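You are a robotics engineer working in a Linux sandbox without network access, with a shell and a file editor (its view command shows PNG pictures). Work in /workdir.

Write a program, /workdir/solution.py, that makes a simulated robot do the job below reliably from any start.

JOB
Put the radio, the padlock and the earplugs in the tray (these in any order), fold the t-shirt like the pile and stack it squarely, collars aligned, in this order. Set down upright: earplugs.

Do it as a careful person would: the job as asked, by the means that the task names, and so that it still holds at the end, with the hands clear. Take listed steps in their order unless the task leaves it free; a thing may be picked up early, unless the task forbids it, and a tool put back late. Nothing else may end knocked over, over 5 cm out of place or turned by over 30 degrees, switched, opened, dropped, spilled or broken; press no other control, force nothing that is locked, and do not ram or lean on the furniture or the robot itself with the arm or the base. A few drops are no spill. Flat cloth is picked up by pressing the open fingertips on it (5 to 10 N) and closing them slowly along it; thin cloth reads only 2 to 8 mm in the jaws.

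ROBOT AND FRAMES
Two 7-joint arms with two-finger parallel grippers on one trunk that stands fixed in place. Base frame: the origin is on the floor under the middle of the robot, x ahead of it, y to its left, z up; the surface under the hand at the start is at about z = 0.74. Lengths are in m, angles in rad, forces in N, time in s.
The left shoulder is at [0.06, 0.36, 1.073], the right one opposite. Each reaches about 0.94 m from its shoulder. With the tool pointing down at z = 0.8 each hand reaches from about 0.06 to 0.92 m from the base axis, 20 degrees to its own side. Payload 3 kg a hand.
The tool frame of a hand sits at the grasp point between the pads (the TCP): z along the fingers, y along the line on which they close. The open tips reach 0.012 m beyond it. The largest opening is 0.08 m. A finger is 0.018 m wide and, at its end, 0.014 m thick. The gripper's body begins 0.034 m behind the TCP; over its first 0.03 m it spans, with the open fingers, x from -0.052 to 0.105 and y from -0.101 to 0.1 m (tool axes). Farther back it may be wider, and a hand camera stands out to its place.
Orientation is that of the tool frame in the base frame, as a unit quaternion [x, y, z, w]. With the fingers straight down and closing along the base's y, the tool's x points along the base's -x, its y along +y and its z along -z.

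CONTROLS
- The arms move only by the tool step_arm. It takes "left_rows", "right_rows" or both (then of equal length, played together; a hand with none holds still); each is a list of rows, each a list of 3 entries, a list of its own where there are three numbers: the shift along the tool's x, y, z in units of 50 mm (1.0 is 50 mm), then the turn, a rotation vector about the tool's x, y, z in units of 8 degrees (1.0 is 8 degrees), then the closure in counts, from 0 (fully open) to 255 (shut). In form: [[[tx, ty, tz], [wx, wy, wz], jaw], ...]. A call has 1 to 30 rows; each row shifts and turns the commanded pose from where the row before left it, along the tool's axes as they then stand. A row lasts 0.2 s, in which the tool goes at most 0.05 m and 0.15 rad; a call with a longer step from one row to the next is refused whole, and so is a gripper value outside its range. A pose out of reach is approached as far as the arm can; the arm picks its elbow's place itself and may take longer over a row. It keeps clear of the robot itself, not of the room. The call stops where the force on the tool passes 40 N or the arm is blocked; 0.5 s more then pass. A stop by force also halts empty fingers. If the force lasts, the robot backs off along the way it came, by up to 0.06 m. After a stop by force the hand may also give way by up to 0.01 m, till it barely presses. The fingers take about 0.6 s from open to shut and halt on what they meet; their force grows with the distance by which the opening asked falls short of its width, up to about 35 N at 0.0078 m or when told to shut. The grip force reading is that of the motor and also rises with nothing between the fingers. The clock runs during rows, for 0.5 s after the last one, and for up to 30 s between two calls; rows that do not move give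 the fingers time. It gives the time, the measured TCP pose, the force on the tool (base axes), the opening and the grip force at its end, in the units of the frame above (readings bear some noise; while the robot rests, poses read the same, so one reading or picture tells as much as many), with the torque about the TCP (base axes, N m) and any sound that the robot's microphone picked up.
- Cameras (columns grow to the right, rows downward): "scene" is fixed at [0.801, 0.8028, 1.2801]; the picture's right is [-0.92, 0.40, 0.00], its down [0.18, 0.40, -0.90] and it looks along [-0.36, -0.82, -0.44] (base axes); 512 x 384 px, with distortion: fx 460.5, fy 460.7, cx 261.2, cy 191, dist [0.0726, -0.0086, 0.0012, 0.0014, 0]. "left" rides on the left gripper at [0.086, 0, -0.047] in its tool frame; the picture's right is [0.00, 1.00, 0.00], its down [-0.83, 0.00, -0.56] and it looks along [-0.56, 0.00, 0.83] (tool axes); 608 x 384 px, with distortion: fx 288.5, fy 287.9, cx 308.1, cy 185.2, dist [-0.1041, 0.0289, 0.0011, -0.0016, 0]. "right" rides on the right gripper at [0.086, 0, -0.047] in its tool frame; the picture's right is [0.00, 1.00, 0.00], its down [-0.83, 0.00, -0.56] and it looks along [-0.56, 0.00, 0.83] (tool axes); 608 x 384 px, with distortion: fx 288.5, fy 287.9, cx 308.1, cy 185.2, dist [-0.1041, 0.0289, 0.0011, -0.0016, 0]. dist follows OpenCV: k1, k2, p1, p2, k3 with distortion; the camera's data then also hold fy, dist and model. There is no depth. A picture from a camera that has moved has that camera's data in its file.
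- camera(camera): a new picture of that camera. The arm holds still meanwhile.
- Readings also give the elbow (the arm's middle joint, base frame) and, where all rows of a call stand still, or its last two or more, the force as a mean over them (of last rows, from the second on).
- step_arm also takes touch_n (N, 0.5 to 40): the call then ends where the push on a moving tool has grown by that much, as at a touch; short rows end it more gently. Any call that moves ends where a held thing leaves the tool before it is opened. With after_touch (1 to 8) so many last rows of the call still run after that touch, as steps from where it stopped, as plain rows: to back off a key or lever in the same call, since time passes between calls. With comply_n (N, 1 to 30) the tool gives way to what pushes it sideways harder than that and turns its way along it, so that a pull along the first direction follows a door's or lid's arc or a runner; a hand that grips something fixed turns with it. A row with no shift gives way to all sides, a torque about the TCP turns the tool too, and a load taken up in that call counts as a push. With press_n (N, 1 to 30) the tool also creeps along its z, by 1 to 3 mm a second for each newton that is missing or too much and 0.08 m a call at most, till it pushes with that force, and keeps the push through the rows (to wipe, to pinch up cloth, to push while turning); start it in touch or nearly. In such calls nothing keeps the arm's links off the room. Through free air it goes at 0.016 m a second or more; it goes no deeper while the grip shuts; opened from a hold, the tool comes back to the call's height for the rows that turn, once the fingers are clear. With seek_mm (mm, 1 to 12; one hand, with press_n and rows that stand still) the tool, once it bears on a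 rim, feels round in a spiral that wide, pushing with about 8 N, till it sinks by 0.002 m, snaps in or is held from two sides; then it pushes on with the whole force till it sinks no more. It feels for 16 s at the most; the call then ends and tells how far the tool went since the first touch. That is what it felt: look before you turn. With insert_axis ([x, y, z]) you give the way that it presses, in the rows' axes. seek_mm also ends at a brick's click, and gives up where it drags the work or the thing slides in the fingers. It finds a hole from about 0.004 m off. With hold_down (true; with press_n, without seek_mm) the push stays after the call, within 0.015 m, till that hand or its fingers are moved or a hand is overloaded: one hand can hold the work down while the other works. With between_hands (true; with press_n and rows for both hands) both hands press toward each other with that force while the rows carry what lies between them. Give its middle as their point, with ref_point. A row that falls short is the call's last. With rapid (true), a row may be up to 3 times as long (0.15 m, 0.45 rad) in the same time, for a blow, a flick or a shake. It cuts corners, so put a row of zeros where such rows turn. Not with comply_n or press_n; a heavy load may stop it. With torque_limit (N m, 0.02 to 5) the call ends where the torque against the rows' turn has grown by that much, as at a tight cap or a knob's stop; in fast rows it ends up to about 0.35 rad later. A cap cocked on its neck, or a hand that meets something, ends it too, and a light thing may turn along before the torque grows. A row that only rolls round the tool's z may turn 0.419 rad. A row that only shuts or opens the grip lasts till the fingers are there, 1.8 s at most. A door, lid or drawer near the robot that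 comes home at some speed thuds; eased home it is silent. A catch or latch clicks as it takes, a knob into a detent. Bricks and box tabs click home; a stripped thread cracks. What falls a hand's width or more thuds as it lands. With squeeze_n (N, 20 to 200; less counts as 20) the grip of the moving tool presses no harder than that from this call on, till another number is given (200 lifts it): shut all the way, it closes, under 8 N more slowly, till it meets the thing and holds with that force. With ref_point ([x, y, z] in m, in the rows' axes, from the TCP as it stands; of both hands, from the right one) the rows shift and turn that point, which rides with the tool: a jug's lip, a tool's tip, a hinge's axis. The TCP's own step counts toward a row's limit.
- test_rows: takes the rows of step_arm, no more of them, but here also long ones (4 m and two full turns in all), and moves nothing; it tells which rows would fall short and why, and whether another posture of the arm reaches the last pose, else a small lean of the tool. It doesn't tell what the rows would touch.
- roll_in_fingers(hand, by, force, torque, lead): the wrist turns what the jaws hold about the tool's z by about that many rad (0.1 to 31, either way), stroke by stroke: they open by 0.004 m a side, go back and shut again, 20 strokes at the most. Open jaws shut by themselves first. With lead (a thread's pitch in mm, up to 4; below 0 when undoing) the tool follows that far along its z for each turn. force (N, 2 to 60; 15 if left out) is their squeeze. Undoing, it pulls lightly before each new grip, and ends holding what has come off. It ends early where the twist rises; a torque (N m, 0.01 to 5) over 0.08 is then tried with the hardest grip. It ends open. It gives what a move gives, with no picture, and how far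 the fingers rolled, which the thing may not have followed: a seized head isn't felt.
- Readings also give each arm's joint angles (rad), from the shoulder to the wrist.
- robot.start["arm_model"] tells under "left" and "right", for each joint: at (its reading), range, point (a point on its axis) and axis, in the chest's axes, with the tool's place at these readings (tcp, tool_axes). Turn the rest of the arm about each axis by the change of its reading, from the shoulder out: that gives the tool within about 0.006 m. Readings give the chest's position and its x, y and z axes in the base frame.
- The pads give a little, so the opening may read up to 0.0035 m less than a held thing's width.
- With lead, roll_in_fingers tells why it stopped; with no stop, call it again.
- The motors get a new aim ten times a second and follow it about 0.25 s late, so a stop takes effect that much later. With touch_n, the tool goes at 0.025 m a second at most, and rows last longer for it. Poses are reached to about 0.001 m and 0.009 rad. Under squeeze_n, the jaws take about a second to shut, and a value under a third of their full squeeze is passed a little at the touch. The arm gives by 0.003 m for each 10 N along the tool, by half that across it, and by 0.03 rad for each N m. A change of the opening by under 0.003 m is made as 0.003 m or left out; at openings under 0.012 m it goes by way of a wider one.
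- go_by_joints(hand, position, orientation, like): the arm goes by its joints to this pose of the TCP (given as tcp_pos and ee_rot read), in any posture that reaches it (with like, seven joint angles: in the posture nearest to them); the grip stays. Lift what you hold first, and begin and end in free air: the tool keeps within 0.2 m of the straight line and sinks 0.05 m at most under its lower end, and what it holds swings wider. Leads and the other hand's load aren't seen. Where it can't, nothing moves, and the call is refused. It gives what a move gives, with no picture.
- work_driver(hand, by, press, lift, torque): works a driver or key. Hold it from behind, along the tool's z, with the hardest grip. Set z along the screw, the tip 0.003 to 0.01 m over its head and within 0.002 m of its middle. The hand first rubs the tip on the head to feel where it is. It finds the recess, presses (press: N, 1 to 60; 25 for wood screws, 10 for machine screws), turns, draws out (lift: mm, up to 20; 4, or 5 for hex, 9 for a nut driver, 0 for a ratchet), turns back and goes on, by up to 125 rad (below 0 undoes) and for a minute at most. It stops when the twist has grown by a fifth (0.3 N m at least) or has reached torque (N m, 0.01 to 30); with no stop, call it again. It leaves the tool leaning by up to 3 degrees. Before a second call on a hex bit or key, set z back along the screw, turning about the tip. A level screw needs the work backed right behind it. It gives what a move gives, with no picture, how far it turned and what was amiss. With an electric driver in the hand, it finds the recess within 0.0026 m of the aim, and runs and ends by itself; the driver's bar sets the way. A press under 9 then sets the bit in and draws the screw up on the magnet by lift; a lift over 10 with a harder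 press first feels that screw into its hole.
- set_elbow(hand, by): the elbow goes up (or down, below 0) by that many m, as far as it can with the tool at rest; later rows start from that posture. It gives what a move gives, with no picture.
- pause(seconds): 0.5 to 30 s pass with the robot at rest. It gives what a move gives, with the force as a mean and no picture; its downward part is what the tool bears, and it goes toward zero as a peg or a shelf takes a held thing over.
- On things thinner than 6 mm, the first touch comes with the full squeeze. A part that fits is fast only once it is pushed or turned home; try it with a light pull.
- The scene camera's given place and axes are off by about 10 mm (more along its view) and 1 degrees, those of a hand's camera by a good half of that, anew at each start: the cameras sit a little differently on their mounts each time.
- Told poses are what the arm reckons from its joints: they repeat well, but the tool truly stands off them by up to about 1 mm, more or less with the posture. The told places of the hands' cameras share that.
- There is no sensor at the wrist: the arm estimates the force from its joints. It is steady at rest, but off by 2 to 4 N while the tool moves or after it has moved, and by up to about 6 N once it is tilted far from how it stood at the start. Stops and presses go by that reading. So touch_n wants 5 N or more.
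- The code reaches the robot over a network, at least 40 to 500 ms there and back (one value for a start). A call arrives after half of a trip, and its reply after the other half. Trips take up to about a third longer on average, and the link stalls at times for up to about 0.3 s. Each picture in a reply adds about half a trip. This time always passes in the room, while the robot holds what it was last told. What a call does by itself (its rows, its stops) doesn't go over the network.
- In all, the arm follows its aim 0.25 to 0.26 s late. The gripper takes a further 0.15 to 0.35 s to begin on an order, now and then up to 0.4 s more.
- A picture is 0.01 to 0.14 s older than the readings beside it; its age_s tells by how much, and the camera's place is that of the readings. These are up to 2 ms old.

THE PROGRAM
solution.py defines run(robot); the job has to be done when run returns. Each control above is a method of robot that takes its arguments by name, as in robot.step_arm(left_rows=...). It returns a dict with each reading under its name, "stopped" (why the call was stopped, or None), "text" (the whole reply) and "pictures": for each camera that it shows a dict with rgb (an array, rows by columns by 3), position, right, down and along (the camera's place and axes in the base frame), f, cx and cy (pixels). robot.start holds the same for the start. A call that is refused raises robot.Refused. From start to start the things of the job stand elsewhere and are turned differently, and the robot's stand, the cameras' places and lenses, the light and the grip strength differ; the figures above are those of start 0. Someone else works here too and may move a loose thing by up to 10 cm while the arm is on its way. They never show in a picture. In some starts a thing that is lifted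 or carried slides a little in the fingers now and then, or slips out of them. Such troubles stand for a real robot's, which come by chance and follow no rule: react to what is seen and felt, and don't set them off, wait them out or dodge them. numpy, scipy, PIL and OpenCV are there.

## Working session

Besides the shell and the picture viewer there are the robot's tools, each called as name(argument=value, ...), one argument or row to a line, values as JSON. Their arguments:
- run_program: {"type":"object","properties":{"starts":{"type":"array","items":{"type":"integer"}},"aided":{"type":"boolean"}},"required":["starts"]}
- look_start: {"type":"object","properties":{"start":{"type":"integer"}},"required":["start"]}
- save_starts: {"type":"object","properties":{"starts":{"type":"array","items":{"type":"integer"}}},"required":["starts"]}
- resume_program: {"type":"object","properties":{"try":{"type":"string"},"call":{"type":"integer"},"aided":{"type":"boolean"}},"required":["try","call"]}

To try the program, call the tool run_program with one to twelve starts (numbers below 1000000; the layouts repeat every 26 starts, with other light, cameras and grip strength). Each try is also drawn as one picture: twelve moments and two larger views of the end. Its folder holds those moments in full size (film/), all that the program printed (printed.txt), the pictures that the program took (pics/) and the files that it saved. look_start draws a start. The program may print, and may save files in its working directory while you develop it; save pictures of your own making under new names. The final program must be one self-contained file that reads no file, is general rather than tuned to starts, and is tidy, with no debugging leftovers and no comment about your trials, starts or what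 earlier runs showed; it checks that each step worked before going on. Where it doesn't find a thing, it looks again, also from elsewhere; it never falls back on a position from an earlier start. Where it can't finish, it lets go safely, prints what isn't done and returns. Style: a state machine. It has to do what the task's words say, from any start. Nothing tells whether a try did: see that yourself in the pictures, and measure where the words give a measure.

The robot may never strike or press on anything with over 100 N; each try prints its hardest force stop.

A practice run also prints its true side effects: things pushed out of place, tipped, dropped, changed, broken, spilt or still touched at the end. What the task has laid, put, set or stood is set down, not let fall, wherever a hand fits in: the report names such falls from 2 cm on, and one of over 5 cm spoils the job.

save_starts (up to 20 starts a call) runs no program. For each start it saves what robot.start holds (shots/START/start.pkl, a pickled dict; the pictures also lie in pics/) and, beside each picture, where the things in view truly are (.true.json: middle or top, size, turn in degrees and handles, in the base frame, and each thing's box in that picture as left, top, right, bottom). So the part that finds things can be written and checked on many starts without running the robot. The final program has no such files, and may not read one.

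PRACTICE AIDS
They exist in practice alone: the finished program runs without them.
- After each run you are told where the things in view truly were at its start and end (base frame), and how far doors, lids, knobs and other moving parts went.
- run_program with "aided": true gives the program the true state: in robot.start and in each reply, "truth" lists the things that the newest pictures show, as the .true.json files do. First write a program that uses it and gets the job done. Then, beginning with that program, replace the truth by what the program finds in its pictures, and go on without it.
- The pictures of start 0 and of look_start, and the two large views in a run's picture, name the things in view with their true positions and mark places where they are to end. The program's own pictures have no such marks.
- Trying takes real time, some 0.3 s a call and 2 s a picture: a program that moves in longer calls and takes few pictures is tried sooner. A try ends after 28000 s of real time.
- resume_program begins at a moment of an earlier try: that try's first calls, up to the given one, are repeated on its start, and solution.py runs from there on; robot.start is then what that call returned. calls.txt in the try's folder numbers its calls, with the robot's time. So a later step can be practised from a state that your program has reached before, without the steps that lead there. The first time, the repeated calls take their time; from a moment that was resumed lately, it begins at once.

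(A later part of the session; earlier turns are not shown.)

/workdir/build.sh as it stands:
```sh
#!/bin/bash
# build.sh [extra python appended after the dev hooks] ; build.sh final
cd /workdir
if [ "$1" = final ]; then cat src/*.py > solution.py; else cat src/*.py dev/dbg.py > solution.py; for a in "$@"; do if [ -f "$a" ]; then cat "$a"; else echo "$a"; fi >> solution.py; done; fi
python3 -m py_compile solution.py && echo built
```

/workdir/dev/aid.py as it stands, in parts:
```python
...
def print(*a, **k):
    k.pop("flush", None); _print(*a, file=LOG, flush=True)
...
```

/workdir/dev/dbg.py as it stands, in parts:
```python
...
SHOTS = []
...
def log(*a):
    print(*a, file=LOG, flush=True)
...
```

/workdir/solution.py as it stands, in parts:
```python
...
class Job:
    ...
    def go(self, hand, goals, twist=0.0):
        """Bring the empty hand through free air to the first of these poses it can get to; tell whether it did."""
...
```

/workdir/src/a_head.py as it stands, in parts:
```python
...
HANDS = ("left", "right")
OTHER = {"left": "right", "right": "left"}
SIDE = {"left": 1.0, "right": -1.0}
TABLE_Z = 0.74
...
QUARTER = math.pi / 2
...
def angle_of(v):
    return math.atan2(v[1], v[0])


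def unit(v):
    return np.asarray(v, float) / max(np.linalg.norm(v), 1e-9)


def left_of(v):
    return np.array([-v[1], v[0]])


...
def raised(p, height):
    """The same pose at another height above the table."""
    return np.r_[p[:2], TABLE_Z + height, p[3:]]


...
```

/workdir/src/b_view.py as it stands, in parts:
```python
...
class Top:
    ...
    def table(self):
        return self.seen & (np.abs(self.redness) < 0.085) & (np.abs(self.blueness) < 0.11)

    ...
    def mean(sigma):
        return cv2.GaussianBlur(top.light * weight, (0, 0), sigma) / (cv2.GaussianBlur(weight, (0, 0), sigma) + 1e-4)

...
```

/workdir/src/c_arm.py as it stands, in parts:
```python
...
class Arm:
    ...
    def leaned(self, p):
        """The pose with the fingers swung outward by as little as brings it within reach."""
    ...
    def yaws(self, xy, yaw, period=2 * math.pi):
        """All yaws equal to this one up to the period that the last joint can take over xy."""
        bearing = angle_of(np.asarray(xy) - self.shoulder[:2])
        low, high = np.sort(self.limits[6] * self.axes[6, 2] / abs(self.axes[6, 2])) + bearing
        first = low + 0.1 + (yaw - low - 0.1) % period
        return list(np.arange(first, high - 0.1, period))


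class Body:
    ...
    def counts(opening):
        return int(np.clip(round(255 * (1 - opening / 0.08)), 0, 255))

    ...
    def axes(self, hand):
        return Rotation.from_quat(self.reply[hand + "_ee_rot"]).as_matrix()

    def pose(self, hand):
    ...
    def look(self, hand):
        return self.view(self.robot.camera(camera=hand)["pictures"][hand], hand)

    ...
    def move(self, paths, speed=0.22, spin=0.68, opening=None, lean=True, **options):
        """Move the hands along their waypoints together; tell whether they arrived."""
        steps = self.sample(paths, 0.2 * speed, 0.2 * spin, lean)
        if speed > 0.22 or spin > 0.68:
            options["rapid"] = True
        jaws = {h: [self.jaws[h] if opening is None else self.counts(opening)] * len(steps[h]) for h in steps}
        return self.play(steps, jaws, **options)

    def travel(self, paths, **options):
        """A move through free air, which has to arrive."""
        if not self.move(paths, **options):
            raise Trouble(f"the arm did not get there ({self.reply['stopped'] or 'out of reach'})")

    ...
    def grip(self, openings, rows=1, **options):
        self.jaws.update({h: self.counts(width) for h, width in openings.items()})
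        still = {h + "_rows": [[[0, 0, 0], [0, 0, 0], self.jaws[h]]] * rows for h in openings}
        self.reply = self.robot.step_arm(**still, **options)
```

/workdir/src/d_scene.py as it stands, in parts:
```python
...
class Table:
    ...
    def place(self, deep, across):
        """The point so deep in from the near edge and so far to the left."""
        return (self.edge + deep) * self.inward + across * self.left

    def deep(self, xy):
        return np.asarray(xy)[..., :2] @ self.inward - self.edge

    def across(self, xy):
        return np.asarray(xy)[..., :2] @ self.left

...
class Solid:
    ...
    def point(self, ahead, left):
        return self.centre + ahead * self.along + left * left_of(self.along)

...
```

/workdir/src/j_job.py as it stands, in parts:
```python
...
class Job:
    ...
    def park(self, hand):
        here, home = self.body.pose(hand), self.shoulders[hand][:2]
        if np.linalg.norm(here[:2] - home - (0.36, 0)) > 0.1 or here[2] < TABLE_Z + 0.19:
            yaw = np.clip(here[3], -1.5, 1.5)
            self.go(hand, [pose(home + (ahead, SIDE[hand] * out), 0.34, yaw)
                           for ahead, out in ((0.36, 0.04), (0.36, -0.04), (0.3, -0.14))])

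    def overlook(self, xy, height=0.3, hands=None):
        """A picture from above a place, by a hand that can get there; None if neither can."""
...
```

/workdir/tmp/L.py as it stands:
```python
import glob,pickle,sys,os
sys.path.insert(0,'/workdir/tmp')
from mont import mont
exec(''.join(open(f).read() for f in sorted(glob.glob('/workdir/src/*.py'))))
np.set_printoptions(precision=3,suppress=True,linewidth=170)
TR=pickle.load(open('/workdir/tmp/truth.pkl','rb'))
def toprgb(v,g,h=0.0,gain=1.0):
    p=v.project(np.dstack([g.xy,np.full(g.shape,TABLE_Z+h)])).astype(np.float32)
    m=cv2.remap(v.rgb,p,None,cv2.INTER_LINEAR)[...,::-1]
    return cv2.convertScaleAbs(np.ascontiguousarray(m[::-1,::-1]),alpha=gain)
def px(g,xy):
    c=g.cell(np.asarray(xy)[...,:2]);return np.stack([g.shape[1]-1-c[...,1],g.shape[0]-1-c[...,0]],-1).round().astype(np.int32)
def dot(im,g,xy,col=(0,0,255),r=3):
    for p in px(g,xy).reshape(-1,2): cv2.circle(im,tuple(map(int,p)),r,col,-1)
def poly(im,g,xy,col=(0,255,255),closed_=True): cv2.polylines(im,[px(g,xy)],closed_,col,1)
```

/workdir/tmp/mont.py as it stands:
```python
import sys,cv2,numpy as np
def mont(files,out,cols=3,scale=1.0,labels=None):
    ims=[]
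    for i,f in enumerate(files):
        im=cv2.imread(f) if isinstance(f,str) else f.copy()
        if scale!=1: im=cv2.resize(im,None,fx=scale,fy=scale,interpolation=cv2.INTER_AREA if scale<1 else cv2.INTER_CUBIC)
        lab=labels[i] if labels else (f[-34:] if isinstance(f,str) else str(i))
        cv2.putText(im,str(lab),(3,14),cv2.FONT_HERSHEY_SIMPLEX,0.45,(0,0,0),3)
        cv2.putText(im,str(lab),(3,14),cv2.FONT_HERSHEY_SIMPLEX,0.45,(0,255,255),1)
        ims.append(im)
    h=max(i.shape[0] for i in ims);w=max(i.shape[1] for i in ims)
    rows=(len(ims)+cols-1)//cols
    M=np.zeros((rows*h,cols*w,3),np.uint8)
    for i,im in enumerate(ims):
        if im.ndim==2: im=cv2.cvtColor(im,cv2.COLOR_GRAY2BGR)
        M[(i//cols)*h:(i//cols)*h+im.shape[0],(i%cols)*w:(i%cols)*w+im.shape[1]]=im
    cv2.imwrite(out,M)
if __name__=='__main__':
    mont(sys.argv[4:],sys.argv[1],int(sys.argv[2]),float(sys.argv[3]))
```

```bash
cd /workdir && cat tmp/sh.py; for s in 12 16 17 22 25 3; do echo == $s; grep -E "variant|SHIRT|low" runs/005_start$s/log.txt | cut -c1-330; done; ls runs/005_start12 runs/005_start12/pics
```

```text
import sys,pickle,cv2
sys.path.insert(0,'tmp');from mont import mont
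# usage: sh.py out cols scale  run:tag[,tag]:cam[,cam] ...
ims=[];labs=[]
for a in sys.argv[4:]:
    run,tags,cams=(a.split(':')+['',''])[:3]
    for i,s in enumerate(pickle.load(open(f'runs/{run}/shots.pkl','rb'))):
        if (not tags or s[0] in tags.split(',')) and (not cams or s[1][0] in cams):
            ims.append(s[2]['rgb'][...,::-1].copy());labs.append(f'{run} {i} {s[0]} {s[1]}')
mont(ims,sys.argv[1],int(sys.argv[2]),float(sys.argv[3]),labs)
== 12
variant 0
   SHIRT heap [[0.407, 0.071, 0.742], [0.472, 0.02, 0.744], [0.47, -0.037, 0.741], [0.432, 0.139, 0.741]] neck [0.583, 0.02, 0.749] open 0.18 top 0.828 corners [[0.394, 0.146, 0.755], [0.471, -0.058, 0.753], [0.596, 0.008, 0.746], [0.487, 0.148, 0.749]]
   SHIRT pulled [[0.34, 0.205, 0.742], [0.398, 0.138, 0.743], [0.406, 0.071, 0.741], [0.358, 0.28, 0.768]] neck [0.517, 0.135, 0.75] open 0.18 top 0.843 corners [[0.322, 0.199, 0.78], [0.409, 0.051, 0.751], [0.529, 0.121, 0.746], [0.36, 0.307, 0.774]]
   SHIRT up [[0.477, 0.227, 1.074], [0.479, -0.097, 1.03], [0.504, -0.199, 1.356], [0.461, 0.221, 1.315]] neck [0.498, 0.011, 1.177] open 0.18 top 1.384 corners [[0.464, 0.242, 1.323], [0.491, -0.202, 1.361], [0.519, -0.195, 1.356], [0.493, 0.227, 1.351]]
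   SHIRT taut [[0.476, 0.212, 1.085], [0.485, -0.108, 1.073], [0.507, -0.248, 1.36], [0.471, 0.264, 1.312]] neck [0.492, 0.007, 1.235] open 0.13 top 1.384 corners [[0.482, 0.284, 1.311], [0.491, -0.257, 1.372], [0.508, -0.254, 1.367], [0.491, 0.284, 1.317]]
   SHIRT shaken [[0.472, 0.212, 1.086], [0.481, -0.109, 1.073], [0.508, -0.248, 1.361], [0.474, 0.267, 1.311]] neck [0.492, 0.008, 1.235] open 0.14 top 1.385 corners [[0.481, 0.281, 1.315], [0.492, -0.257, 1.373], [0.508, -0.253, 1.368], [0.493, 0.287, 1.309]]
   SHIRT flat [[0.635, 0.157, 0.742], [0.639, -0.134, 0.742], [0.745, -0.339, 0.741], [0.752, 0.143, 0.761]] neck [0.708, -0.103, 0.741] open 0.4 top 0.794 corners [[0.72, -0.337, 0.748], [0.745, -0.339, 0.741], [0.812, 0.131, 0.746], [0.635, 0.157, 0.742]]
== 16
variant 4
   SHIRT heap [[0.587, 0.108, 0.742], [0.641, 0.046, 0.744], [0.628, -0.01, 0.741], [0.624, 0.17, 0.741]] neck [0.75, 0.026, 0.749] open 0.18 top 0.828 corners [[0.588, 0.185, 0.755], [0.626, -0.03, 0.753], [0.761, 0.011, 0.746], [0.68, 0.169, 0.749]]
   SHIRT hang [[0.661, 0.116, 1.092], [0.53, 0.101, 0.909], [0.562, 0.144, 0.909], [0.56, 0.129, 1.315]] neck [0.651, 0.082, 1.113] open 0.1 top 1.389 corners [[0.513, 0.109, 0.931], [0.61, 0.013, 0.991], [0.668, 0.113, 1.147], [0.579, 0.203, 1.049]]
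   SHIRT shaken [[0.663, 0.11, 1.094], [0.535, 0.101, 0.909], [0.569, 0.139, 0.909], [0.56, 0.13, 1.314]] neck [0.651, 0.077, 1.114] open 0.1 top 1.39 corners [[0.518, 0.11, 0.931], [0.607, 0.008, 0.993], [0.668, 0.132, 1.226], [0.574, 0.201, 1.043]]
low 1 0.641
   SHIRT trail [[0.661, 0.111, 1.092], [0.531, 0.096, 0.909], [0.563, 0.138, 0.909], [0.559, 0.126, 1.314]] neck [0.65, 0.077, 1.113] open 0.11 top 1.389 corners [[0.514, 0.104, 0.931], [0.61, 0.008, 0.991], [0.668, 0.108, 1.148], [0.568, 0.198, 1.042]]
   SHIRT taut [[0.655, 0.416, 0.953], [0.518, 0.374, 0.771], [0.553, 0.384, 0.777], [0.554, 0.43, 1.176]] neck [0.655, 0.389, 0.977] open 0.11 top 1.251 corners [[0.51, 0.369, 0.779], [0.634, 0.319, 0.856], [0.654, 0.452, 1.085], [0.562, 0.495, 0.906]]
   SHIRT shaken2 [[0.651, 0.394, 0.952], [0.513, 0.415, 0.783], [0.557, 0.432, 0.782], [0.558, 0.432, 1.175]] neck [0.648, 0.371, 0.977] open 0.11 top 1.251 corners [[0.508, 0.407, 0.783], [0.606, 0.319, 0.853], [0.66, 0.41, 1.007], [0.569, 0.499, 0.893]]
   SHIRT diag [[0.676, 0.345, 0.797], [0.613, 0.419, 0.783], [0.641, 0.425, 0.782], [0.467, 0.425, 0.751]] neck [0.647, 0.327, 0.766] open 0.23 top 0.83 corners [[0.39, 0.42, 0.754], [0.404, 0.399, 0.756], [0.739, 0.344, 0.745], [0.72, 0.495, 0.795]]
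== 17
variant 1
   SHIRT heap [[0.451, 0.023, 0.742], [0.517, -0.027, 0.744], [0.515, -0.084, 0.741], [0.474, 0.092, 0.741]] neck [0.627, -0.024, 0.749] open 0.18 top 0.828 corners [[0.436, 0.098, 0.755], [0.517, -0.104, 0.753], [0.641, -0.036, 0.746], [0.53, 0.102, 0.749]]
   SHIRT pulled [[0.384, 0.156, 0.742], [0.441, 0.089, 0.743], [0.448, 0.024, 0.741], [0.414, 0.245, 0.741]] neck [0.56, 0.085, 0.75] open 0.18 top 0.837 corners [[0.365, 0.151, 0.778], [0.451, 0.004, 0.752], [0.572, 0.072, 0.746], [0.41, 0.258, 0.764]]
   SHIRT up [[0.483, 0.226, 1.073], [0.48, -0.097, 1.025], [0.499, -0.195, 1.356], [0.473, 0.252, 1.293]] neck [0.483, 0.008, 1.174] open 0.18 top 1.384 corners [[0.463, 0.253, 1.305], [0.487, -0.203, 1.366], [0.51, -0.189, 1.335], [0.485, 0.255, 1.318]]
   SHIRT taut [[0.474, 0.217, 1.081], [0.485, -0.102, 1.062], [0.503, -0.241, 1.362], [0.475, 0.277, 1.28]] neck [0.491, 0.005, 1.225] open 0.13 top 1.387 corners [[0.467, 0.284, 1.291], [0.489, -0.251, 1.368], [0.498, -0.247, 1.361], [0.487, 0.285, 1.304]]
   SHIRT shaken [[0.478, 0.225, 1.058], [0.483, -0.105, 1.035], [0.504, -0.238, 1.34], [0.48, 0.283, 1.259]] neck [0.49, 0.008, 1.201] open 0.12 top 1.367 corners [[0.472, 0.29, 1.271], [0.489, -0.246, 1.349], [0.504, -0.238, 1.34], [0.487, 0.291, 1.279]]
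   SHIRT flat [[0.467, 0.276, 0.742], [0.498, -0.024, 0.748], [0.461, -0.109, 0.75], [0.483, 0.354, 0.741]] neck [0.484, 0.093, 0.763] open 0.28 top 0.809 corners [[0.432, -0.108, 0.744], [0.461, -0.109, 0.75], [0.485, 0.373, 0.751], [0.421, 0.354, 0.746]]
== 22
variant 5
   SHIRT heap [[0.607, 0.046, 0.742], [0.682, 0.011, 0.744], [0.692, -0.045, 0.741], [0.616, 0.118, 0.741]] neck [0.79, 0.036, 0.749] open 0.18 top 0.828 corners [[0.577, 0.117, 0.755], [0.698, -0.064, 0.753], [0.806, 0.028, 0.746], [0.668, 0.14, 0.749]]
   SHIRT hang [[0.66, 0.145, 0.949], [0.533, 0.119, 0.763], [0.55, 0.152, 0.763], [0.564, 0.138, 1.173]] neck [0.65, 0.11, 0.969] open 0.1 top 1.247 corners [[0.516, 0.125, 0.784], [0.619, 0.034, 0.845], [0.669, 0.148, 1.063], [0.556, 0.221, 0.898]]
   SHIRT shaken [[0.658, 0.116, 0.947], [0.537, 0.141, 0.771], [0.569, 0.163, 0.771], [0.571, 0.139, 1.171]] neck [0.638, 0.078, 0.971] open 0.11 top 1.247 corners [[0.535, 0.197, 0.838], [0.595, 0.019, 0.856], [0.663, 0.129, 1.06], [0.578, 0.228, 0.892]]
low 1 0.779
   SHIRT trail [[0.657, 0.046, 1.071], [0.536, 0.071, 0.896], [0.566, 0.098, 0.896], [0.57, 0.062, 1.296]] neck [0.639, 0.008, 1.095] open 0.11 top 1.371 corners [[0.522, 0.123, 0.965], [0.603, -0.049, 0.977], [0.656, 0.035, 1.125], [0.579, 0.151, 1.021]]
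   SHIRT taut [[0.625, 0.515, 0.949], [0.563, 0.532, 0.777], [0.563, 0.497, 0.774], [0.585, 0.486, 1.175]] neck [0.582, 0.401, 0.977] open 0.1 top 1.253 corners [[0.512, 0.399, 0.855], [0.623, 0.413, 1.005], [0.662, 0.493, 0.957], [0.56, 0.541, 0.787]]
   SHIRT shaken2 [[0.617, 0.508, 0.949], [0.559, 0.53, 0.779], [0.552, 0.488, 0.774], [0.586, 0.485, 1.175]] neck [0.573, 0.399, 0.979] open 0.11 top 1.254 corners [[0.485, 0.414, 0.859], [0.643, 0.418, 0.917], [0.657, 0.492, 0.957], [0.556, 0.543, 0.789]]
   SHIRT diag [[0.835, 0.514, 0.742], [0.632, 0.525, 0.787], [0.627, 0.472, 0.784], [0.862, 0.529, 0.759]] neck [0.768, 0.409, 0.788] open 0.18 top 0.87 corners [[0.628, 0.526, 0.795], [0.628, 0.46, 0.785], [0.828, 0.388, 0.751], [0.911, 0.533, 0.743]]
== 25
variant 2
   SHIRT heap [[0.488, -0.14, 0.742], [0.562, -0.177, 0.744], [0.572, -0.233, 0.741], [0.499, -0.068, 0.741]] neck [0.67, -0.153, 0.749] open 0.18 top 0.828 corners [[0.46, -0.069, 0.755], [0.577, -0.252, 0.753], [0.686, -0.162, 0.746], [0.551, -0.047, 0.749]]
   SHIRT pulled [[0.414, -0.017, 0.742], [0.478, -0.076, 0.743], [0.492, -0.14, 0.741], [0.438, 0.077, 0.741]] neck [0.597, -0.068, 0.75] open 0.18 top 0.837 corners [[0.396, -0.024, 0.778], [0.497, -0.16, 0.751], [0.611, -0.08, 0.746], [0.434, 0.091, 0.764]]
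   SHIRT up [[0.525, 0.079, 1.068], [0.536, -0.243, 1.017], [0.56, -0.352, 1.358], [0.525, 0.103, 1.293]] neck [0.544, -0.144, 1.176] open 0.18 top 1.38 corners [[0.514, 0.106, 1.305], [0.548, -0.355, 1.364], [0.56, -0.352, 1.358], [0.533, 0.108, 1.313]]
   SHIRT taut [[0.527, 0.072, 1.077], [0.535, -0.248, 1.053], [0.547, -0.391, 1.362], [0.528, 0.125, 1.282]] neck [0.541, -0.147, 1.226] open 0.12 top 1.38 corners [[0.519, 0.133, 1.292], [0.54, -0.401, 1.371], [0.553, -0.396, 1.365], [0.54, 0.133, 1.306]]
   SHIRT shaken [[0.586, 0.066, 1.077], [0.626, -0.25, 1.055], [0.655, -0.391, 1.362], [0.583, 0.122, 1.281]] neck [0.624, -0.147, 1.228] open 0.13 top 1.379 corners [[0.573, 0.129, 1.291], [0.647, -0.401, 1.371], [0.661, -0.396, 1.366], [0.595, 0.132, 1.304]]
   SHIRT flat [[0.534, 0.076, 0.742], [0.565, -0.241, 0.744], [0.337, -0.374, 0.742], [0.409, 0.094, 0.749]] neck [0.44, -0.148, 0.746] open 0.56 top 0.802 corners [[0.322, -0.377, 0.754], [0.573, -0.245, 0.748], [0.534, 0.076, 0.742], [0.314, 0.11, 0.746]]
== 3
variant 3
   SHIRT heap [[0.515, 0.009, 0.742], [0.596, -0.008, 0.744], [0.62, -0.06, 0.741], [0.506, 0.08, 0.741]] neck [0.694, 0.043, 0.749] open 0.17 top 0.828 corners [[0.469, 0.07, 0.755], [0.63, -0.077, 0.753], [0.712, 0.038, 0.746], [0.551, 0.114, 0.749]]
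   SHIRT hang [[0.569, 0.16, 1.104], [0.566, 0.023, 0.921], [0.538, 0.065, 0.922], [0.528, 0.111, 1.343]] neck [0.64, 0.13, 1.131] open 0.1 top 1.404 corners [[0.481, 0.085, 1.054], [0.547, 0.009, 0.951], [0.67, 0.081, 1.004], [0.569, 0.16, 1.104]]
   SHIRT shaken [[0.583, 0.158, 1.104], [0.555, 0.028, 0.921], [0.538, 0.068, 0.922], [0.53, 0.113, 1.342]] neck [0.641, 0.126, 1.131] open 0.1 top 1.404 corners [[0.479, 0.1, 1.054], [0.535, 0.016, 0.951], [0.668, 0.07, 1.003], [0.608, 0.15, 1.161]]
low 1 0.629
   SHIRT trail [[0.584, 0.156, 1.103], [0.556, 0.026, 0.919], [0.54, 0.065, 0.921], [0.529, 0.107, 1.341]] neck [0.643, 0.122, 1.13] open 0.1 top 1.403 corners [[0.48, 0.096, 1.053], [0.536, 0.013, 0.95], [0.668, 0.069, 1.002], [0.61, 0.147, 1.161]]
   SHIRT taut [[0.604, 0.479, 0.953], [0.575, 0.324, 0.788], [0.552, 0.351, 0.782], [0.55, 0.446, 1.194]] neck [0.663, 0.443, 0.982] open 0.11 top 1.256 corners [[0.501, 0.421, 0.903], [0.582, 0.316, 0.786], [0.684, 0.398, 0.855], [0.604, 0.479, 0.953]]
   SHIRT shaken2 [[0.623, 0.478, 0.954], [0.562, 0.373, 0.783], [0.546, 0.405, 0.782], [0.558, 0.453, 1.194]] neck [0.669, 0.432, 0.983] open 0.1 top 1.256 corners [[0.519, 0.46, 0.908], [0.543, 0.352, 0.8], [0.678, 0.366, 0.849], [0.623, 0.478, 0.954]]
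   SHIRT diag [[0.69, 0.498, 0.783], [0.636, 0.372, 0.783], [0.639, 0.422, 0.782], [0.445, 0.422, 0.741]] neck [0.658, 0.494, 0.799] open 0.32 top 0.835 corners [[0.394, 0.388, 0.745], [0.73, 0.299, 0.775], [0.752, 0.455, 0.807], [0.436, 0.454, 0.745]]
runs/005_start12:
calls.txt
film
film.png
log.txt
pics
printed.txt
shots.pkl
solution.py

runs/005_start12/pics:
000_left.json
000_left.png
000_right.json
000_right.png
000_scene.json
000_scene.png
002_left.json
002_left.png
003_right.json
003_right.png
006_right.json
006_right.png
015_right.json
015_right.png
024_right.json
024_right.png
034_left.json
034_left.png
037_left.json
037_left.png
040_left.json
040_left.png
048_right.json
048_right.png
055_scene.json
055_scene.png
056_left.json
056_left.png
057_right.json
057_right.png
061_scene.json
061_scene.png
062_left.json
062_left.png
063_right.json
063_right.png
066_scene.json
066_scene.png
067_left.json
067_left.png
068_right.json
068_right.png
074_scene.json
074_scene.png
075_left.json
075_left.png
076_right.json
076_right.png
```

```bash
cd /workdir && python3 tmp/sh.py tmp/a.png 3 0.9 005_start12:heap,sleeve2 005_start17:sleeve2 005_start25:sleeve2 005_start12:taut:s 005_start25:taut:s 005_start25:flat:l 005_start12:flat:lr 005_start17:flat:l
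```

```text
(no output)
```

View /workdir/tmp/a.png

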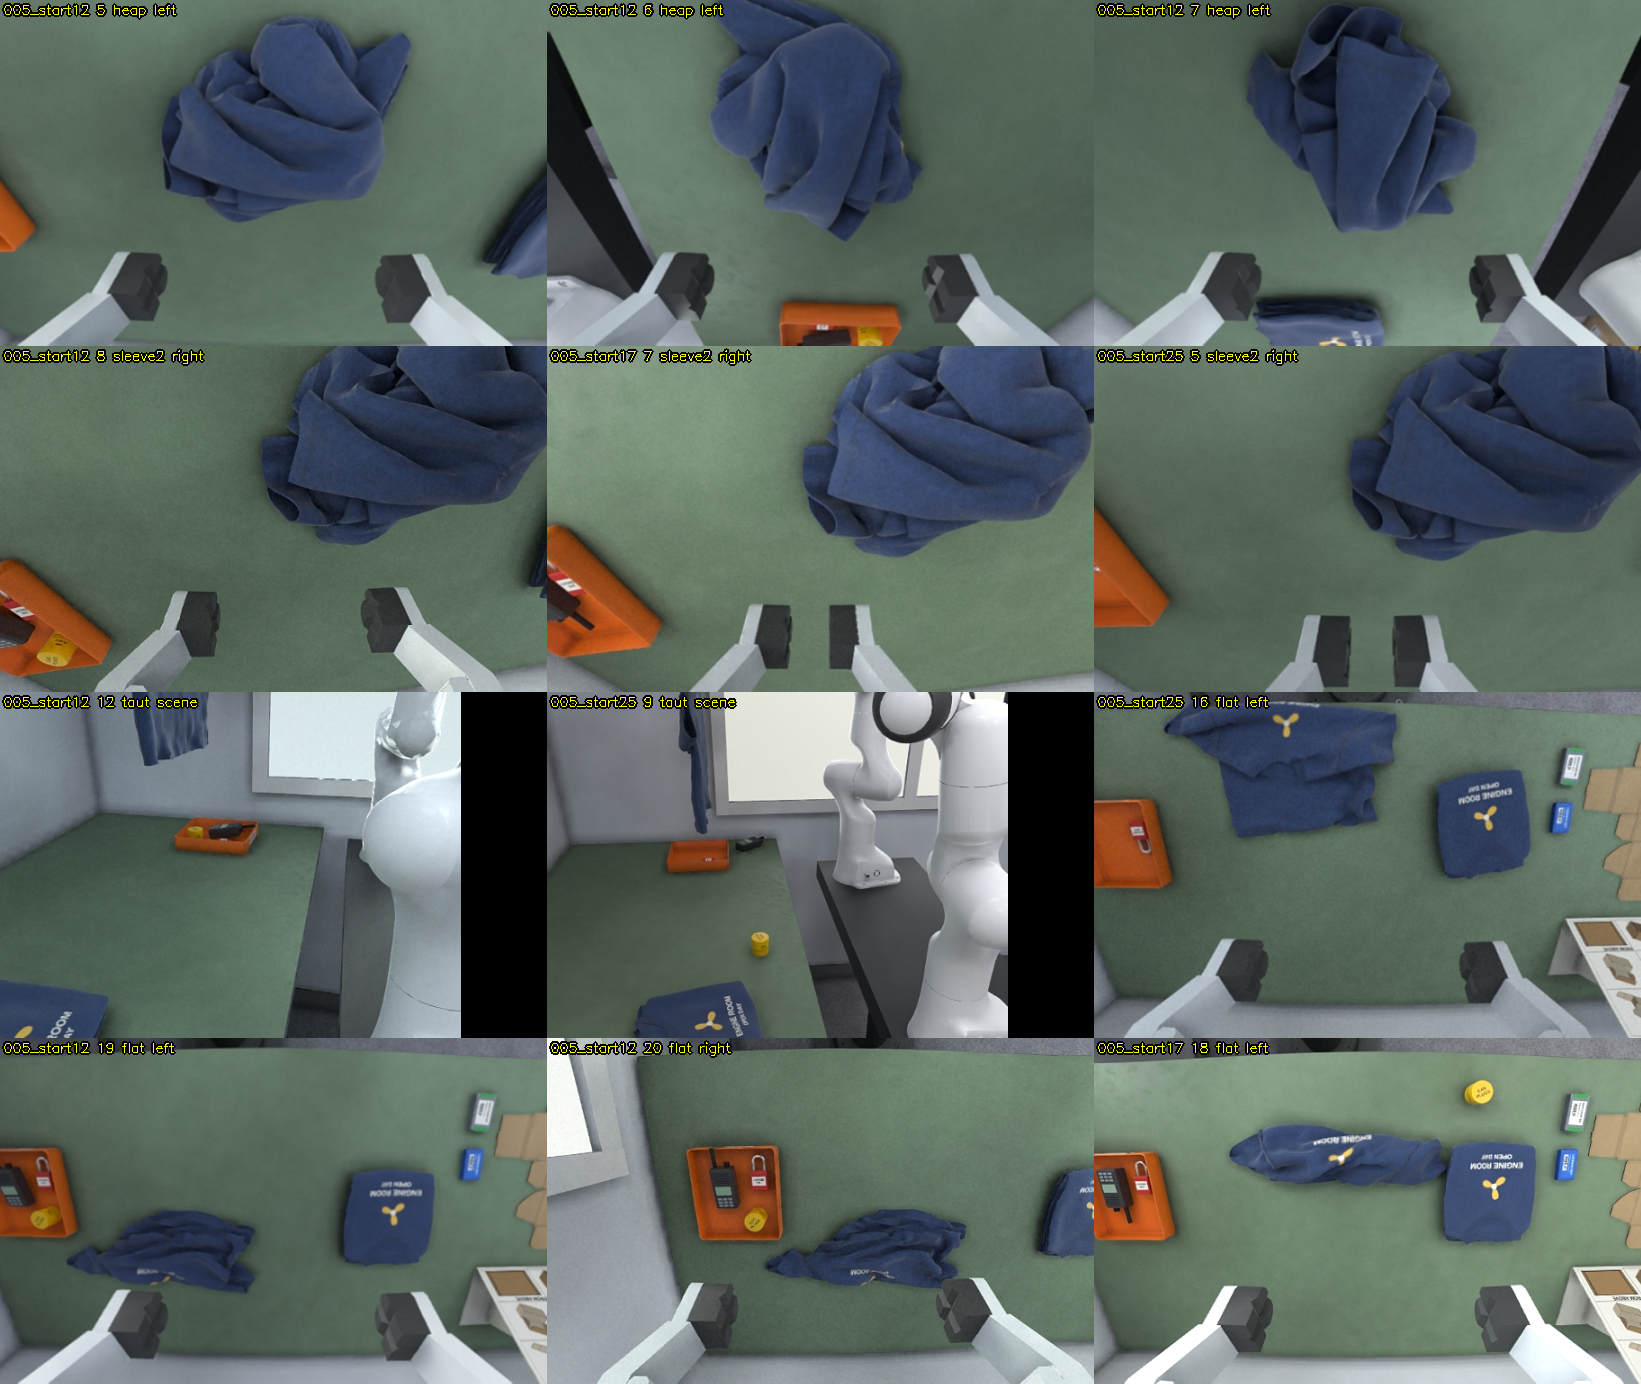

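```bash
cd /workdir && grep -v SHIRT runs/005_start25/log.txt | tail -32 | cut -c1-170; export PYTHONPATH=$PYTHONPATH:tmp; cat > tmp/t.py <<'EOF'
from L import *
for n in range(26):
    T=TR[n];tc=np.array(T['tray']['centre'][:2]);p=T.get('pile_top');h=T['blue t-shirt']
    print(n,'edge %.2f'%(tc[0]-0.3),'tray y %.2f'%tc[1],'pile',p and np.round(p['centre'][:2],2),p and round(p['yaw']+90),'heap',np.round(h['centre'][:2],2),'A',np.round(h['corners'][0][:2],2) if 'corners' in h else '', 'gap',p and round(p['centre'][1]-0.11-tc[1]-0.1,2))
print(TR[1]['blue t-shirt']);print(TR[1]['pile_top'])
EOF
python3 tmp/t.py
```

```text
[13.6|17s] move stopped in row 2 (right hand): the force on the tool passed its limit at 40 N (the reading l:[0.45 0.3  1.3 ] g79.9 F[ 1. -0. -1.] r:[ 0.429 -0.63   0.87 
[15.8|19s] move  l:[0.45  0.299 1.3  ] g79.9 F[ 2.  0. -1.] r:[ 0.404 -0.29   0.932] g79.4 F[ 1.  1. -1.]
[18.0|21s] move  l:[0.45 0.3  1.3 ] g79.9 F[ 1.  0. -2.] r:[ 0.405 -0.288  0.756] g79.4 F[-0.  1.  0.]
[19.7|24s] grip  l:[0.45 0.3  1.3 ] g79.9 F[ 1.  0. -1.] r:[ 0.405 -0.288  0.756] g37.4 F[ 0.  1. -0.]
[23.9|29s] move stopped in row 17 (right hand): the force on the tool passed its limit at 40 N (the readin l:[0.45 0.3  1.3 ] g79.9 F[ 0.  1. -1.] r:[ 0.56 -0.49  0.79] g
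[25.6|31s] grip  l:[0.45 0.3  1.3 ] g79.9 F[ 1.  1. -1.] r:[ 0.56  -0.49   0.791] g52.6 F[ 2.  1. -1.]
[27.2|32s] move  l:[0.451 0.3   1.3  ] g79.9 F[ 1.  1. -2.] r:[ 0.56  -0.49   0.929] g52.6 F[-0.  0. -1.]
[31.6|35s] move  l:[0.45 0.3  1.3 ] g79.9 F[ 0.  0. -2.] r:[0.384 0.122 0.932] g79.9 F[-0.  0. -1.]
[33.7|39s] move  l:[0.45 0.3  1.3 ] g79.9 F[ 0.  0. -2.] r:[0.382 0.122 0.77 ] g79.9 F[0. 0. 0.]
[36.1|41s] grip  l:[0.45 0.3  1.3 ] g79.9 F[ 1.  0. -2.] r:[0.382 0.122 0.77 ] g0.0 F[1. 0. 0.]
[41.6|45s] move  l:[0.45 0.3  1.3 ] g79.9 F[-1. -1. -1.] r:[ 0.65  -0.5    0.777] g0.0 F[ 1.  1. -0.]
[43.3|47s] grip  l:[0.45 0.3  1.3 ] g79.9 F[-1. -1. -1.] r:[ 0.65  -0.499  0.777] g14.9 F[ 1.  1. -0.]
[44.9|49s] move  l:[0.45 0.3  1.3 ] g79.9 F[-0.  0. -0.] r:[ 0.65  -0.501  0.93 ] g14.9 F[ 1.  2. -1.]
[47.2|51s] move  l:[0.451 0.3   1.1  ] g79.9 F[ 2. -1. -0.] r:[ 0.45  -0.281  1.1  ] g14.9 F[ 2.  0. -2.]
[50.7|57s] move  l:[ 0.469 -0.077  0.758] g40.1 F[-0.  0.  1.] r:[ 0.45 -0.28  1.1 ] g14.9 F[-0.  0. -1.]
[52.0|65s] grip  l:[ 0.469 -0.076  0.757] g39.8 F[-2. -0.  6.] r:[ 0.45 -0.28  1.1 ] g14.9 F[ 0.  0. -1.]
[54.1|83s] grip  l:[ 0.47  -0.076  0.757] g2.6 F[2. 1. 5.] r:[ 0.45 -0.28  1.1 ] g14.9 F[ 1.  0. -1.]
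[56.2|107s] move  l:[0.439 0.064 0.837] g2.4 F[ 1. -1. -1.] r:[ 0.45 -0.28  1.1 ] g14.9 F[2. 1. 1.]
[58.0|123s] move  l:[0.44  0.064 0.837] g2.4 F[ 0. -0. -1.] r:[ 0.489 -0.14   0.921] g14.9 F[0. 0. 1.]
[60.0|142s] move  l:[0.439 0.064 0.837] g2.4 F[ 1. -1. -1.] r:[ 0.488 -0.139  0.759] g30.0 F[-0.  1.  9.]
[61.3|156s] grip  l:[0.44  0.064 0.837] g2.4 F[ 1. -1. -1.] r:[ 0.488 -0.139  0.759] g30.0 F[-0.  0.  6.]
[67.8|219s] grip  l:[0.44  0.064 0.837] g2.4 F[ 1. -1. -1.] r:[ 0.488 -0.139  0.758] g2.6 F[1. 2. 6.]
[71.7|262s] move  l:[0.539 0.061 1.38 ] g2.4 F[ 0. -1. -1.] r:[ 0.546 -0.337  1.378] g2.6 F[ 0.  1. -1.]
[75.9|287s] move stopped in row 4 (right hand): the force on the tool changed by as much as was asked; the  l:[0.539 0.116 1.38 ] g2.4 F[ 0. -2. -2.] r:[ 0.544 -0.393  1.
[76.7|291s] move  l:[0.54  0.107 1.38 ] g2.4 F[ 0.  0. -1.] r:[ 0.54  -0.387  1.38 ] g2.6 F[ 2.  0. -1.]
[79.8|312s] shake  l:[0.597 0.108 1.378] g2.4 F[-0. -1. -1.] r:[ 0.648 -0.387  1.38 ] g2.6 F[2. 3. 0.]
[83.7|337s] move  l:[0.45  0.106 1.3  ] g2.4 F[ 1. -0. -1.] r:[ 0.451 -0.387  1.3  ] g2.6 F[ 1.  1. -0.]
[87.1|361s] move  l:[0.7   0.107 1.263] g2.4 F[-0. -1. -1.] r:[ 0.748 -0.385  1.258] g2.6 F[ 2.  1. -1.]
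[93.4|409s] move  l:[0.33  0.106 0.775] g2.4 F[ 1.  0. -0.] r:[ 0.329 -0.382  0.775] g2.6 F[ 2.  0. -0.]
[95.5|419s] grip  l:[0.33  0.106 0.775] g48.2 F[ 1.  1. -0.] r:[ 0.329 -0.382  0.775] g48.7 F[ 2.  0. -0.]
[98.9|422s] move  l:[0.33  0.106 0.875] g48.2 F[ 1.  0. -2.] r:[ 0.329 -0.383  0.875] g48.7 F[ 1.  0. -1.]
[102.7|427s] move  l:[0.51  0.059 1.251] g79.9 F[ 0.  0. -0.] r:[ 0.511 -0.34   1.249] g79.7 F[ 2. -1. -1.]
0 edge 0.44 tray y -0.40 pile [0.78 0.33] 18 heap [0.75 0.03] A [0.63 0.08] gap 0.52
1 edge 0.39 tray y -0.45 pile [0.65 0.3 ] -8 heap [ 0.71 -0.03] A [0.65 0.1 ] gap 0.54
2 edge 0.39 tray y -0.40 pile [0.69 0.45] -16 heap [0.63 0.04] A [0.54 0.13] gap 0.64
3 edge 0.34 tray y -0.40 pile [0.62 0.42] 12 heap [0.59 0.02] A [0.47 0.07] gap 0.62
4 edge 0.44 tray y -0.40 pile [0.75 0.44] 26 heap [0.72 0.06] A [0.64 0.17] gap 0.63
5 edge 0.39 tray y -0.35 pile [0.69 0.53] 16 heap [0.72 0.13] A [0.64 0.23] gap 0.67
6 edge 0.39 tray y -0.35 pile [0.78 0.41] 25 heap [0.65 0.08] A [0.55 0.16] gap 0.55
7 edge 0.39 tray y -0.35 pile [0.66 0.43] 15 heap [0.7  0.03] A [0.59 0.11] gap 0.57
8 edge 0.44 tray y -0.45 pile [0.75 0.4 ] 0 heap [ 0.72 -0.02] A [0.62 0.07] gap 0.64
9 edge 0.39 tray y -0.65 pile [0.68 0.22] -2 heap [ 0.67 -0.17] A [ 0.61 -0.04] gap 0.66
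10 edge 0.39 tray y -0.35 pile [0.62 0.47] -13 heap [0.61 0.08] A [0.52 0.18] gap 0.61
11 edge 0.39 tray y -0.35 pile [0.76 0.39] 7 heap [0.71 0.08] A [0.6  0.15] gap 0.53
12 edge 0.24 tray y -0.40 pile [0.6  0.47] 2 heap [0.48 0.05] A [0.39 0.15] gap 0.66
13 edge 0.39 tray y -0.35 pile [0.58 0.47] 7 heap [0.65 0.14] A [0.54 0.22] gap 0.61
14 edge 0.39 tray y -0.35 pile None None heap [0.69 0.16] A [0.59 0.25] gap None
15 edge 0.32 tray y -0.36 pile [0.77 0.47] 6 heap [0.75 0.14] A [0.69 0.25] gap 0.61
16 edge 0.34 tray y -0.40 pile None None heap [0.66 0.07] A [0.59 0.18] gap None
17 edge 0.24 tray y -0.40 pile [0.54 0.47] 2 heap [0.53 0.  ] A [0.44 0.1 ] gap 0.66
18 edge 0.49 tray y -0.50 pile [0.82 0.32] -22 heap [ 0.71 -0.08] A [0.61 0.01] gap 0.61
19 edge 0.49 tray y -0.35 pile [0.85 0.52] 14 heap [0.76 0.13] A [0.69 0.24] gap 0.66
20 edge 0.39 tray y -0.45 pile [0.64 0.31] -4 heap [ 0.65 -0.02] A [0.52 0.03] gap 0.55
21 edge 0.58 tray y 0.24 pile [0.31 0.82] 78 heap [0.61 0.51] A [0.48 0.48] gap 0.36
22 edge 0.34 tray y -0.35 pile None None heap [0.69 0.04] A [0.58 0.12] gap None
23 edge 0.39 tray y -0.50 pile None None heap [ 0.72 -0.01] A [0.64 0.09] gap None
24 edge 0.39 tray y -0.45 pile [0.7  0.41] -10 heap [0.74 0.  ] A [0.61 0.05] gap 0.65
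25 edge 0.29 tray y -0.55 pile [0.54 0.31] 13 heap [ 0.57 -0.15] A [ 0.46 -0.07] gap 0.65
{'name': 'blue t-shirt', 'centre': [0.709, -0.026, 0.77], 'corners': [[0.653, 0.096, 0.755], [0.663, -0.122, 0.753], [0.803, -0.098, 0.746], [0.743, 0.069, 0.749]], 'top_z': 0.828, 'own_corners': [[0.642, 0.02, 0.742], [0.688, -0.049, 0.744], [0.668, -0.102, 0.741], [0.687, 0.077, 0.741]], 'lies_open': 0.17, 'neck': [0.793, -0.083, 0.749], 'box': [107, 251, 236, 335]}
{'name': 'folded blue t-shirt', 'centre': [0.652, 0.3, 0.771], 'size': [0.215, 0.244, 0.021], 'yaw': -98.0, 'tilt': 0, 'foot_top_z': [0.761, 0.781], 'box': [215, 317, 431, 389]}
```

```bash
cd /workdir && cat > dev/x2.py <<'EOF'

# ---- truth-assisted cloth experiment
def T(s, tag=""):
    t = s.body.robot.truth["blue t-shirt"]
    K = np.array(t["own_corners"] + [t["neck"]])
    log("   SHIRT", tag, np.c_[s.table.deep(K), s.table.across(K) - s.y0, K[:, 2] - TABLE_Z].round(3).tolist(), "open", t["lies_open"], "top", t["top_z"])
    return K[:, :2]
def spot(s, d, a): return s.table.place(d, s.y0 + a)
def scene(s):
    pic = s.body.robot.camera(camera="scene")["pictures"]["scene"]
    SHOTS.append(dict(state=s.body.robot.state, n=s.body.robot.n, hand="scene", png=cv2.imencode(".png", np.ascontiguousarray(pic["rgb"]))[1], truth=dict(s.body.robot.truth)))
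    with open("shots.pkl", "ab") as f: pickle.dump(SHOTS[-1], f)
def overview(s, tag):
    b = s.body
    b.travel({h: [raised(b.pose(h), 0.16)] for h in HANDS})
    b.travel({h: [pose(spot(s, 0.2, SIDE[h] * 0.17), 0.42, s.table.yaw, -0.3)] for h in HANDS}, speed=0.4, spin=1.5, opening=0.08)
    for h in HANDS: b.look(h)
    return T(s, tag)
def near_yaw(s, h, xy, yaw, period=2*math.pi, want=None):
    ys = s.body.arms[h].yaws(xy, yaw, period)
    want = s.body.pose(h)[3] if want is None else want
    return min(ys, key=lambda y: abs(y - want)) if ys else yaw
def pinch(s, grips, opening=0.03, press=6, swing=True):
    """grips: hand -> (anchor xy, outward unit or zero, yaw)"""
    b = s.body
    P = {h: pose(a + o * opening / 2, 0.017, y) for h, (a, o, y) in grips.items()}
    if swing:
        for h, p in P.items():
            if not s.go(h, [b.arms[h].leaned(raised(p, 0.17))]): log("no go", h, p)
    else:
        b.travel({h: [raised(p, 0.12)] for h, p in P.items()}, speed=0.35, spin=1.4, opening=opening)
    for h in P: b.look(h)
    b.move({h: [raised(p, 0.05), raised(p, 0.022)] for h, p in P.items()}, opening=opening, speed=0.2)
    b.grip({h: opening for h in P}, rows=3, press_n=press)
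    n = 4
    rows = {}
    for h, (a, o, y) in grips.items():
        sh = b.axes(h).T @ np.r_[-o * opening / 2, 0] / 0.05 / n
        rows[h + "_rows"] = [[sh.tolist(), [0, 0, 0], 255 if i == n - 1 else b.counts(opening * (1 - (i + 1) / n))] for i in range(n)] + [[[0, 0, 0], [0, 0, 0], 255]] * 2
        b.jaws[h] = 255
    b.reply = b.robot.step_arm(**rows, press_n=press)
def release(s, hands, opening=0.03):
    s.body.grip({h: opening for h in hands}, rows=2)
def read_shirt(s):
    b = s.body
    s.y0 = (s.table.across(s.tray.corners).max() + s.table.across(s.pile.corners).min()) / 2
    s.V = int(round(s.table.edge * 1000)) 
    log("y0", s.y0, "edge", s.table.edge)
    s.park("left")
    s.overlook(s.heap.centre, 0.3, ["right"])
    T(s, "heap")
    t = b.robot.truth["blue t-shirt"]; c = np.array(t["centre"][:2]); A = np.array(t["corners"][0][:2])
    d = unit(c - A); A = A + 0.014 * d
    pinch(s, {"right": (A, 0 * d, angle_of(d))}, 0.035)
    u, v, Y = s.table.inward, s.table.left, s.table.yaw
    b.move({"right": [pose(A, 0.06, angle_of(d)), pose(c - 0.2 * u + 0.03 * v, 0.07, Y), pose(c - 0.18 * u - 0.14 * v, 0.07, Y + 0.8), pose(c - 0.1 * u - 0.27 * v, 0.08, Y + QUARTER)]}, spin=1.0)
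    s.heap = None
    return "second"
def second(s):
    b = s.body; u, v, Y = s.table.inward, s.table.left, s.table.yaw
    here = b.pose("right")[:2]
    s.go("left", [pose(here + 0.1 * u + 0.27 * v, 0.27, Y - QUARTER, -0.2)]); b.look("left")
    K = T(s, "towed"); B = K[2]
    d = unit(here - B)
    pinch(s, {"left": (B + 0.006 * d, 0 * d, near_yaw(s, "left", B, angle_of(d), math.pi, Y - QUARTER))}, 0.03, swing=False)
    def both(deep, half, height, off=0): return {h: pose(spot(s, deep, off + SIDE[h] * half), height, Y - SIDE[h] * QUARTER) for h in HANDS}
    def way(*ps): return {h: [p[h] for p in ps] for h in HANDS}
    b.move(way(both(0.14, 0.16, 0.25), both(0.05, 0.21, 0.43)), spin=1.0)
    b.move(way(both(0.05, 0.33, 0.43)), touch_n=5, speed=0.1)
    l, r = (s.table.across(b.pose(h)) - s.y0 for h in HANDS); half = (l - r) / 2 - 0.008
    scene(s); T(s, "taut")
    b.move(way(both(0.05, half, 0.32), both(0.12, half, 0.22), both(0.37, half, 0.05)))
    release(s, HANDS)
    return "hem"
def hem(s):
    b = s.body; u, v, Y = s.table.inward, s.table.left, s.table.yaw
    K = overview(s, "laid")
    H = dict(zip(HANDS, sorted(K[:2], key=lambda p: -p @ v)))
    w = unit(H["left"] - H["right"]); n = -left_of(w)
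    pinch(s, {h: (H[h] + 0.032 * n - SIDE[h] * 0.018 * w, -n, angle_of(n) - SIDE[h] * QUARTER) for h in HANDS}, 0.028, swing=False)
    def both(deep, half, height, off=0): return {h: pose(spot(s, deep, off + SIDE[h] * half), height, Y - SIDE[h] * QUARTER) for h in HANDS}
    def way(*ps): return {h: [p[h] for p in ps] for h in HANDS}
    b.move(way(both(0.12, 0.135, 0.15), both(0.3, 0.135, 0.5)))
    b.move(way(both(0.3, 0.2, 0.5)), touch_n=5, speed=0.1)
    l, r = (s.table.across(b.pose(h)) - s.y0 for h in HANDS); half = (l - r) / 2 - 0.005
    far = min(0.53, 0.91 - s.table.edge)
    b.move(way(both(far, half, 0.49)), spin=1.0)
    scene(s); T(s, "hung")
    b.move(way(both(far, half, 0.44), both(far - 0.12, half, 0.31), both(0.1, half, 0.05), both(0.05, half, 0.02)), spin=1.0)
    release(s, HANDS)
    return "sleeves"
def frame(s, K):
    M = K[:2].mean(0); w = unit(K[0] - K[1]); w = w * np.sign(w @ s.table.left); n = -left_of(w)
    H = dict(zip(HANDS, sorted(K[:2], key=lambda p: -p @ w))); S = dict(zip(HANDS, sorted(K[2:4], key=lambda p: -p @ w)))
    return M, n, w, H, S
def sleeves(s):
    b = s.body
    K = overview(s, "flat")
    M, n, w, H, S = frame(s, K)
    if min(abs((S[h] - M) @ w) for h in HANDS) < 0.245:
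        pinch(s, {h: (S[h], 0 * n, near_yaw(s, h, S[h], angle_of(n) + math.pi, want=-SIDE[h] * math.pi)) for h in HANDS}, 0.03)
        L = (K[4] - M) @ n
        b.move({h: [raised(b.pose(h), 0.05), pose(M + (L - 0.11) * n + SIDE[h] * 0.262 * w, 0.04, b.pose(h)[3])] for h in HANDS}, speed=0.12)
        release(s, HANDS)
        overview(s, "pulled")
    s.side = "left"
    return "side"
def side(s):
    b = s.body; K = T(s, "before side"); sg = SIDE[s.side]
    if s.side == "left": s.F = frame(s, K); s.neck = K[4]
    M, n, w, H, S = s.F
    H, S = (min(ks, key=lambda k: np.linalg.norm(k - o[s.side])) for ks, o in ((K[:2], H), (K[2:4], S)))
    near = H + 0.02 * n - sg * 0.028 * w
    far = S - 0.018 * n - sg * 0.04 * w
    W = 0.098
    def mirror(p): return p - 2 * ((p - M) @ w - sg * W) * w
    cost = lambda h: max(np.linalg.norm(p - s.shoulders[h][:2]) for p in (far, mirror(far))) + 0.0
    fh = min(HANDS, key=lambda h: max(cost(h), np.linalg.norm(near - s.shoulders[OTHER[h]][:2]))); nh = OTHER[fh]
    log("far hand", fh)
    G = {fh: (far, sg * w, near_yaw(s, fh, far, angle_of(n) + math.pi, want=-SIDE[fh] * math.pi)), nh: (near, sg * w, angle_of(n))}
    pinch(s, G, 0.025)
    paths = {}
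    for h, (a, o, y) in G.items():
        r = abs((a - M) @ w) - W
        paths[h] = [pose(a - sg * w * r * (1 - math.cos(t)), 0.016 + 0.8 * r * math.sin(t) + 0.008 * t / math.pi, y) for t in np.linspace(0, math.pi, 7)[1:]]
    b.move(paths, speed=0.15)
    scene(s)
    release(s, HANDS)
    b.move({h: [raised(b.pose(h), 0.17)] for h in HANDS})
    b.look(nh); b.look(fh)
    s.go(nh, [pose(spot(s, 0.05, SIDE[nh] * 0.25), 0.25, s.table.yaw)])
    s.go(fh, [pose(spot(s, 0.25, SIDE[fh] * 0.25), 0.25, s.table.yaw)])
    overview(s, "side " + s.side)
    if s.side == "left":
        s.side = "right"; return "side"
    return "half"
def half(s):
    b = s.body; u, v, Y = s.table.inward, s.table.left, s.table.yaw
    K = T(s, "before half"); M, n, w, H, S = s.F
    M = K[:2].mean(0); L = (K[4] - M) @ n
    A = {h: M + 0.033 * n + SIDE[h] * 0.068 * w for h in HANDS}
    pinch(s, {h: (A[h], -n, angle_of(n) - SIDE[h] * QUARTER) for h in HANDS}, 0.028, swing=False)
    back = max(0.0, s.table.edge + s.table.deep(K[4]) - 0.78)
    r = L / 2 - 0.033
    paths = {h: [pose(A[h] - back * n, 0.03, angle_of(n) - SIDE[h] * QUARTER)] + [pose(A[h] - back * n + n * r * (1 - math.cos(t)), 0.02 + 0.7 * r * math.sin(t) + 0.012 * t / math.pi, angle_of(n) - SIDE[h] * QUARTER) for t in np.linspace(0, math.pi, 9)[1:]] for h in HANDS}
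    b.move(paths, speed=0.17)
    scene(s)
    release(s, HANDS)
    K = overview(s, "half")
    s.fold = K[4] - n * (L / 2 + 0.004); s.n = n
    return "stack"
def stack(s):
    b = s.body; n = s.n
    s.park("right")
    t = b.robot.truth["blue t-shirt"]; log(t)
    C = np.array(t["corners"])[:, :2]; near = C[np.argsort(C @ n)[:2]]
    F = near.mean(0); L = (C @ n).max() - F @ n
    pinch(s, {"left": (F + 0.045 * n, -n, angle_of(n) - QUARTER)}, 0.05, press=8)
    y = b.pose("left")[3]; free = L - 0.045
    b.move({"left": [pose(F + 0.06 * n, 0.08, y), pose(F + 0.17 * n, free + 0.1, y)]}, speed=0.15)
    scene(s); T(s, "lifted")
    p = s.pile; y2 = p.angle + QUARTER
    far = p.point(0.115, 0)
    b.move({"left": [pose(far, free + 0.1, y2)]}, speed=0.15, spin=0.9)
    scene(s); T(s, "over pile")
    b.move({"left": [pose(far, free + 0.055, y2), pose(far - 0.05 * p.along, free - 0.005, y2), pose(far - free * p.along, 0.066, y2, 0, -0.3)]}, speed=0.1)
    scene(s)
    release(s, ["left"], 0.04)
    h = b.pose("left")
    b.move({"left": [h + np.r_[-0.03 * p.along, 0.05, 0, 0, 0], raised(h, 0.25)]}, speed=0.12)
    b.look("left")
    s.overlook(p.centre, 0.33, ["left"]); T(s, "end"); log(b.robot.truth["blue t-shirt"])
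    return "finish"
for f in (read_shirt, second, hem, sleeves, side, half, stack): setattr(Job, f.__name__, f)
EOF
./build.sh dev/x2.py
```

```text
built
```

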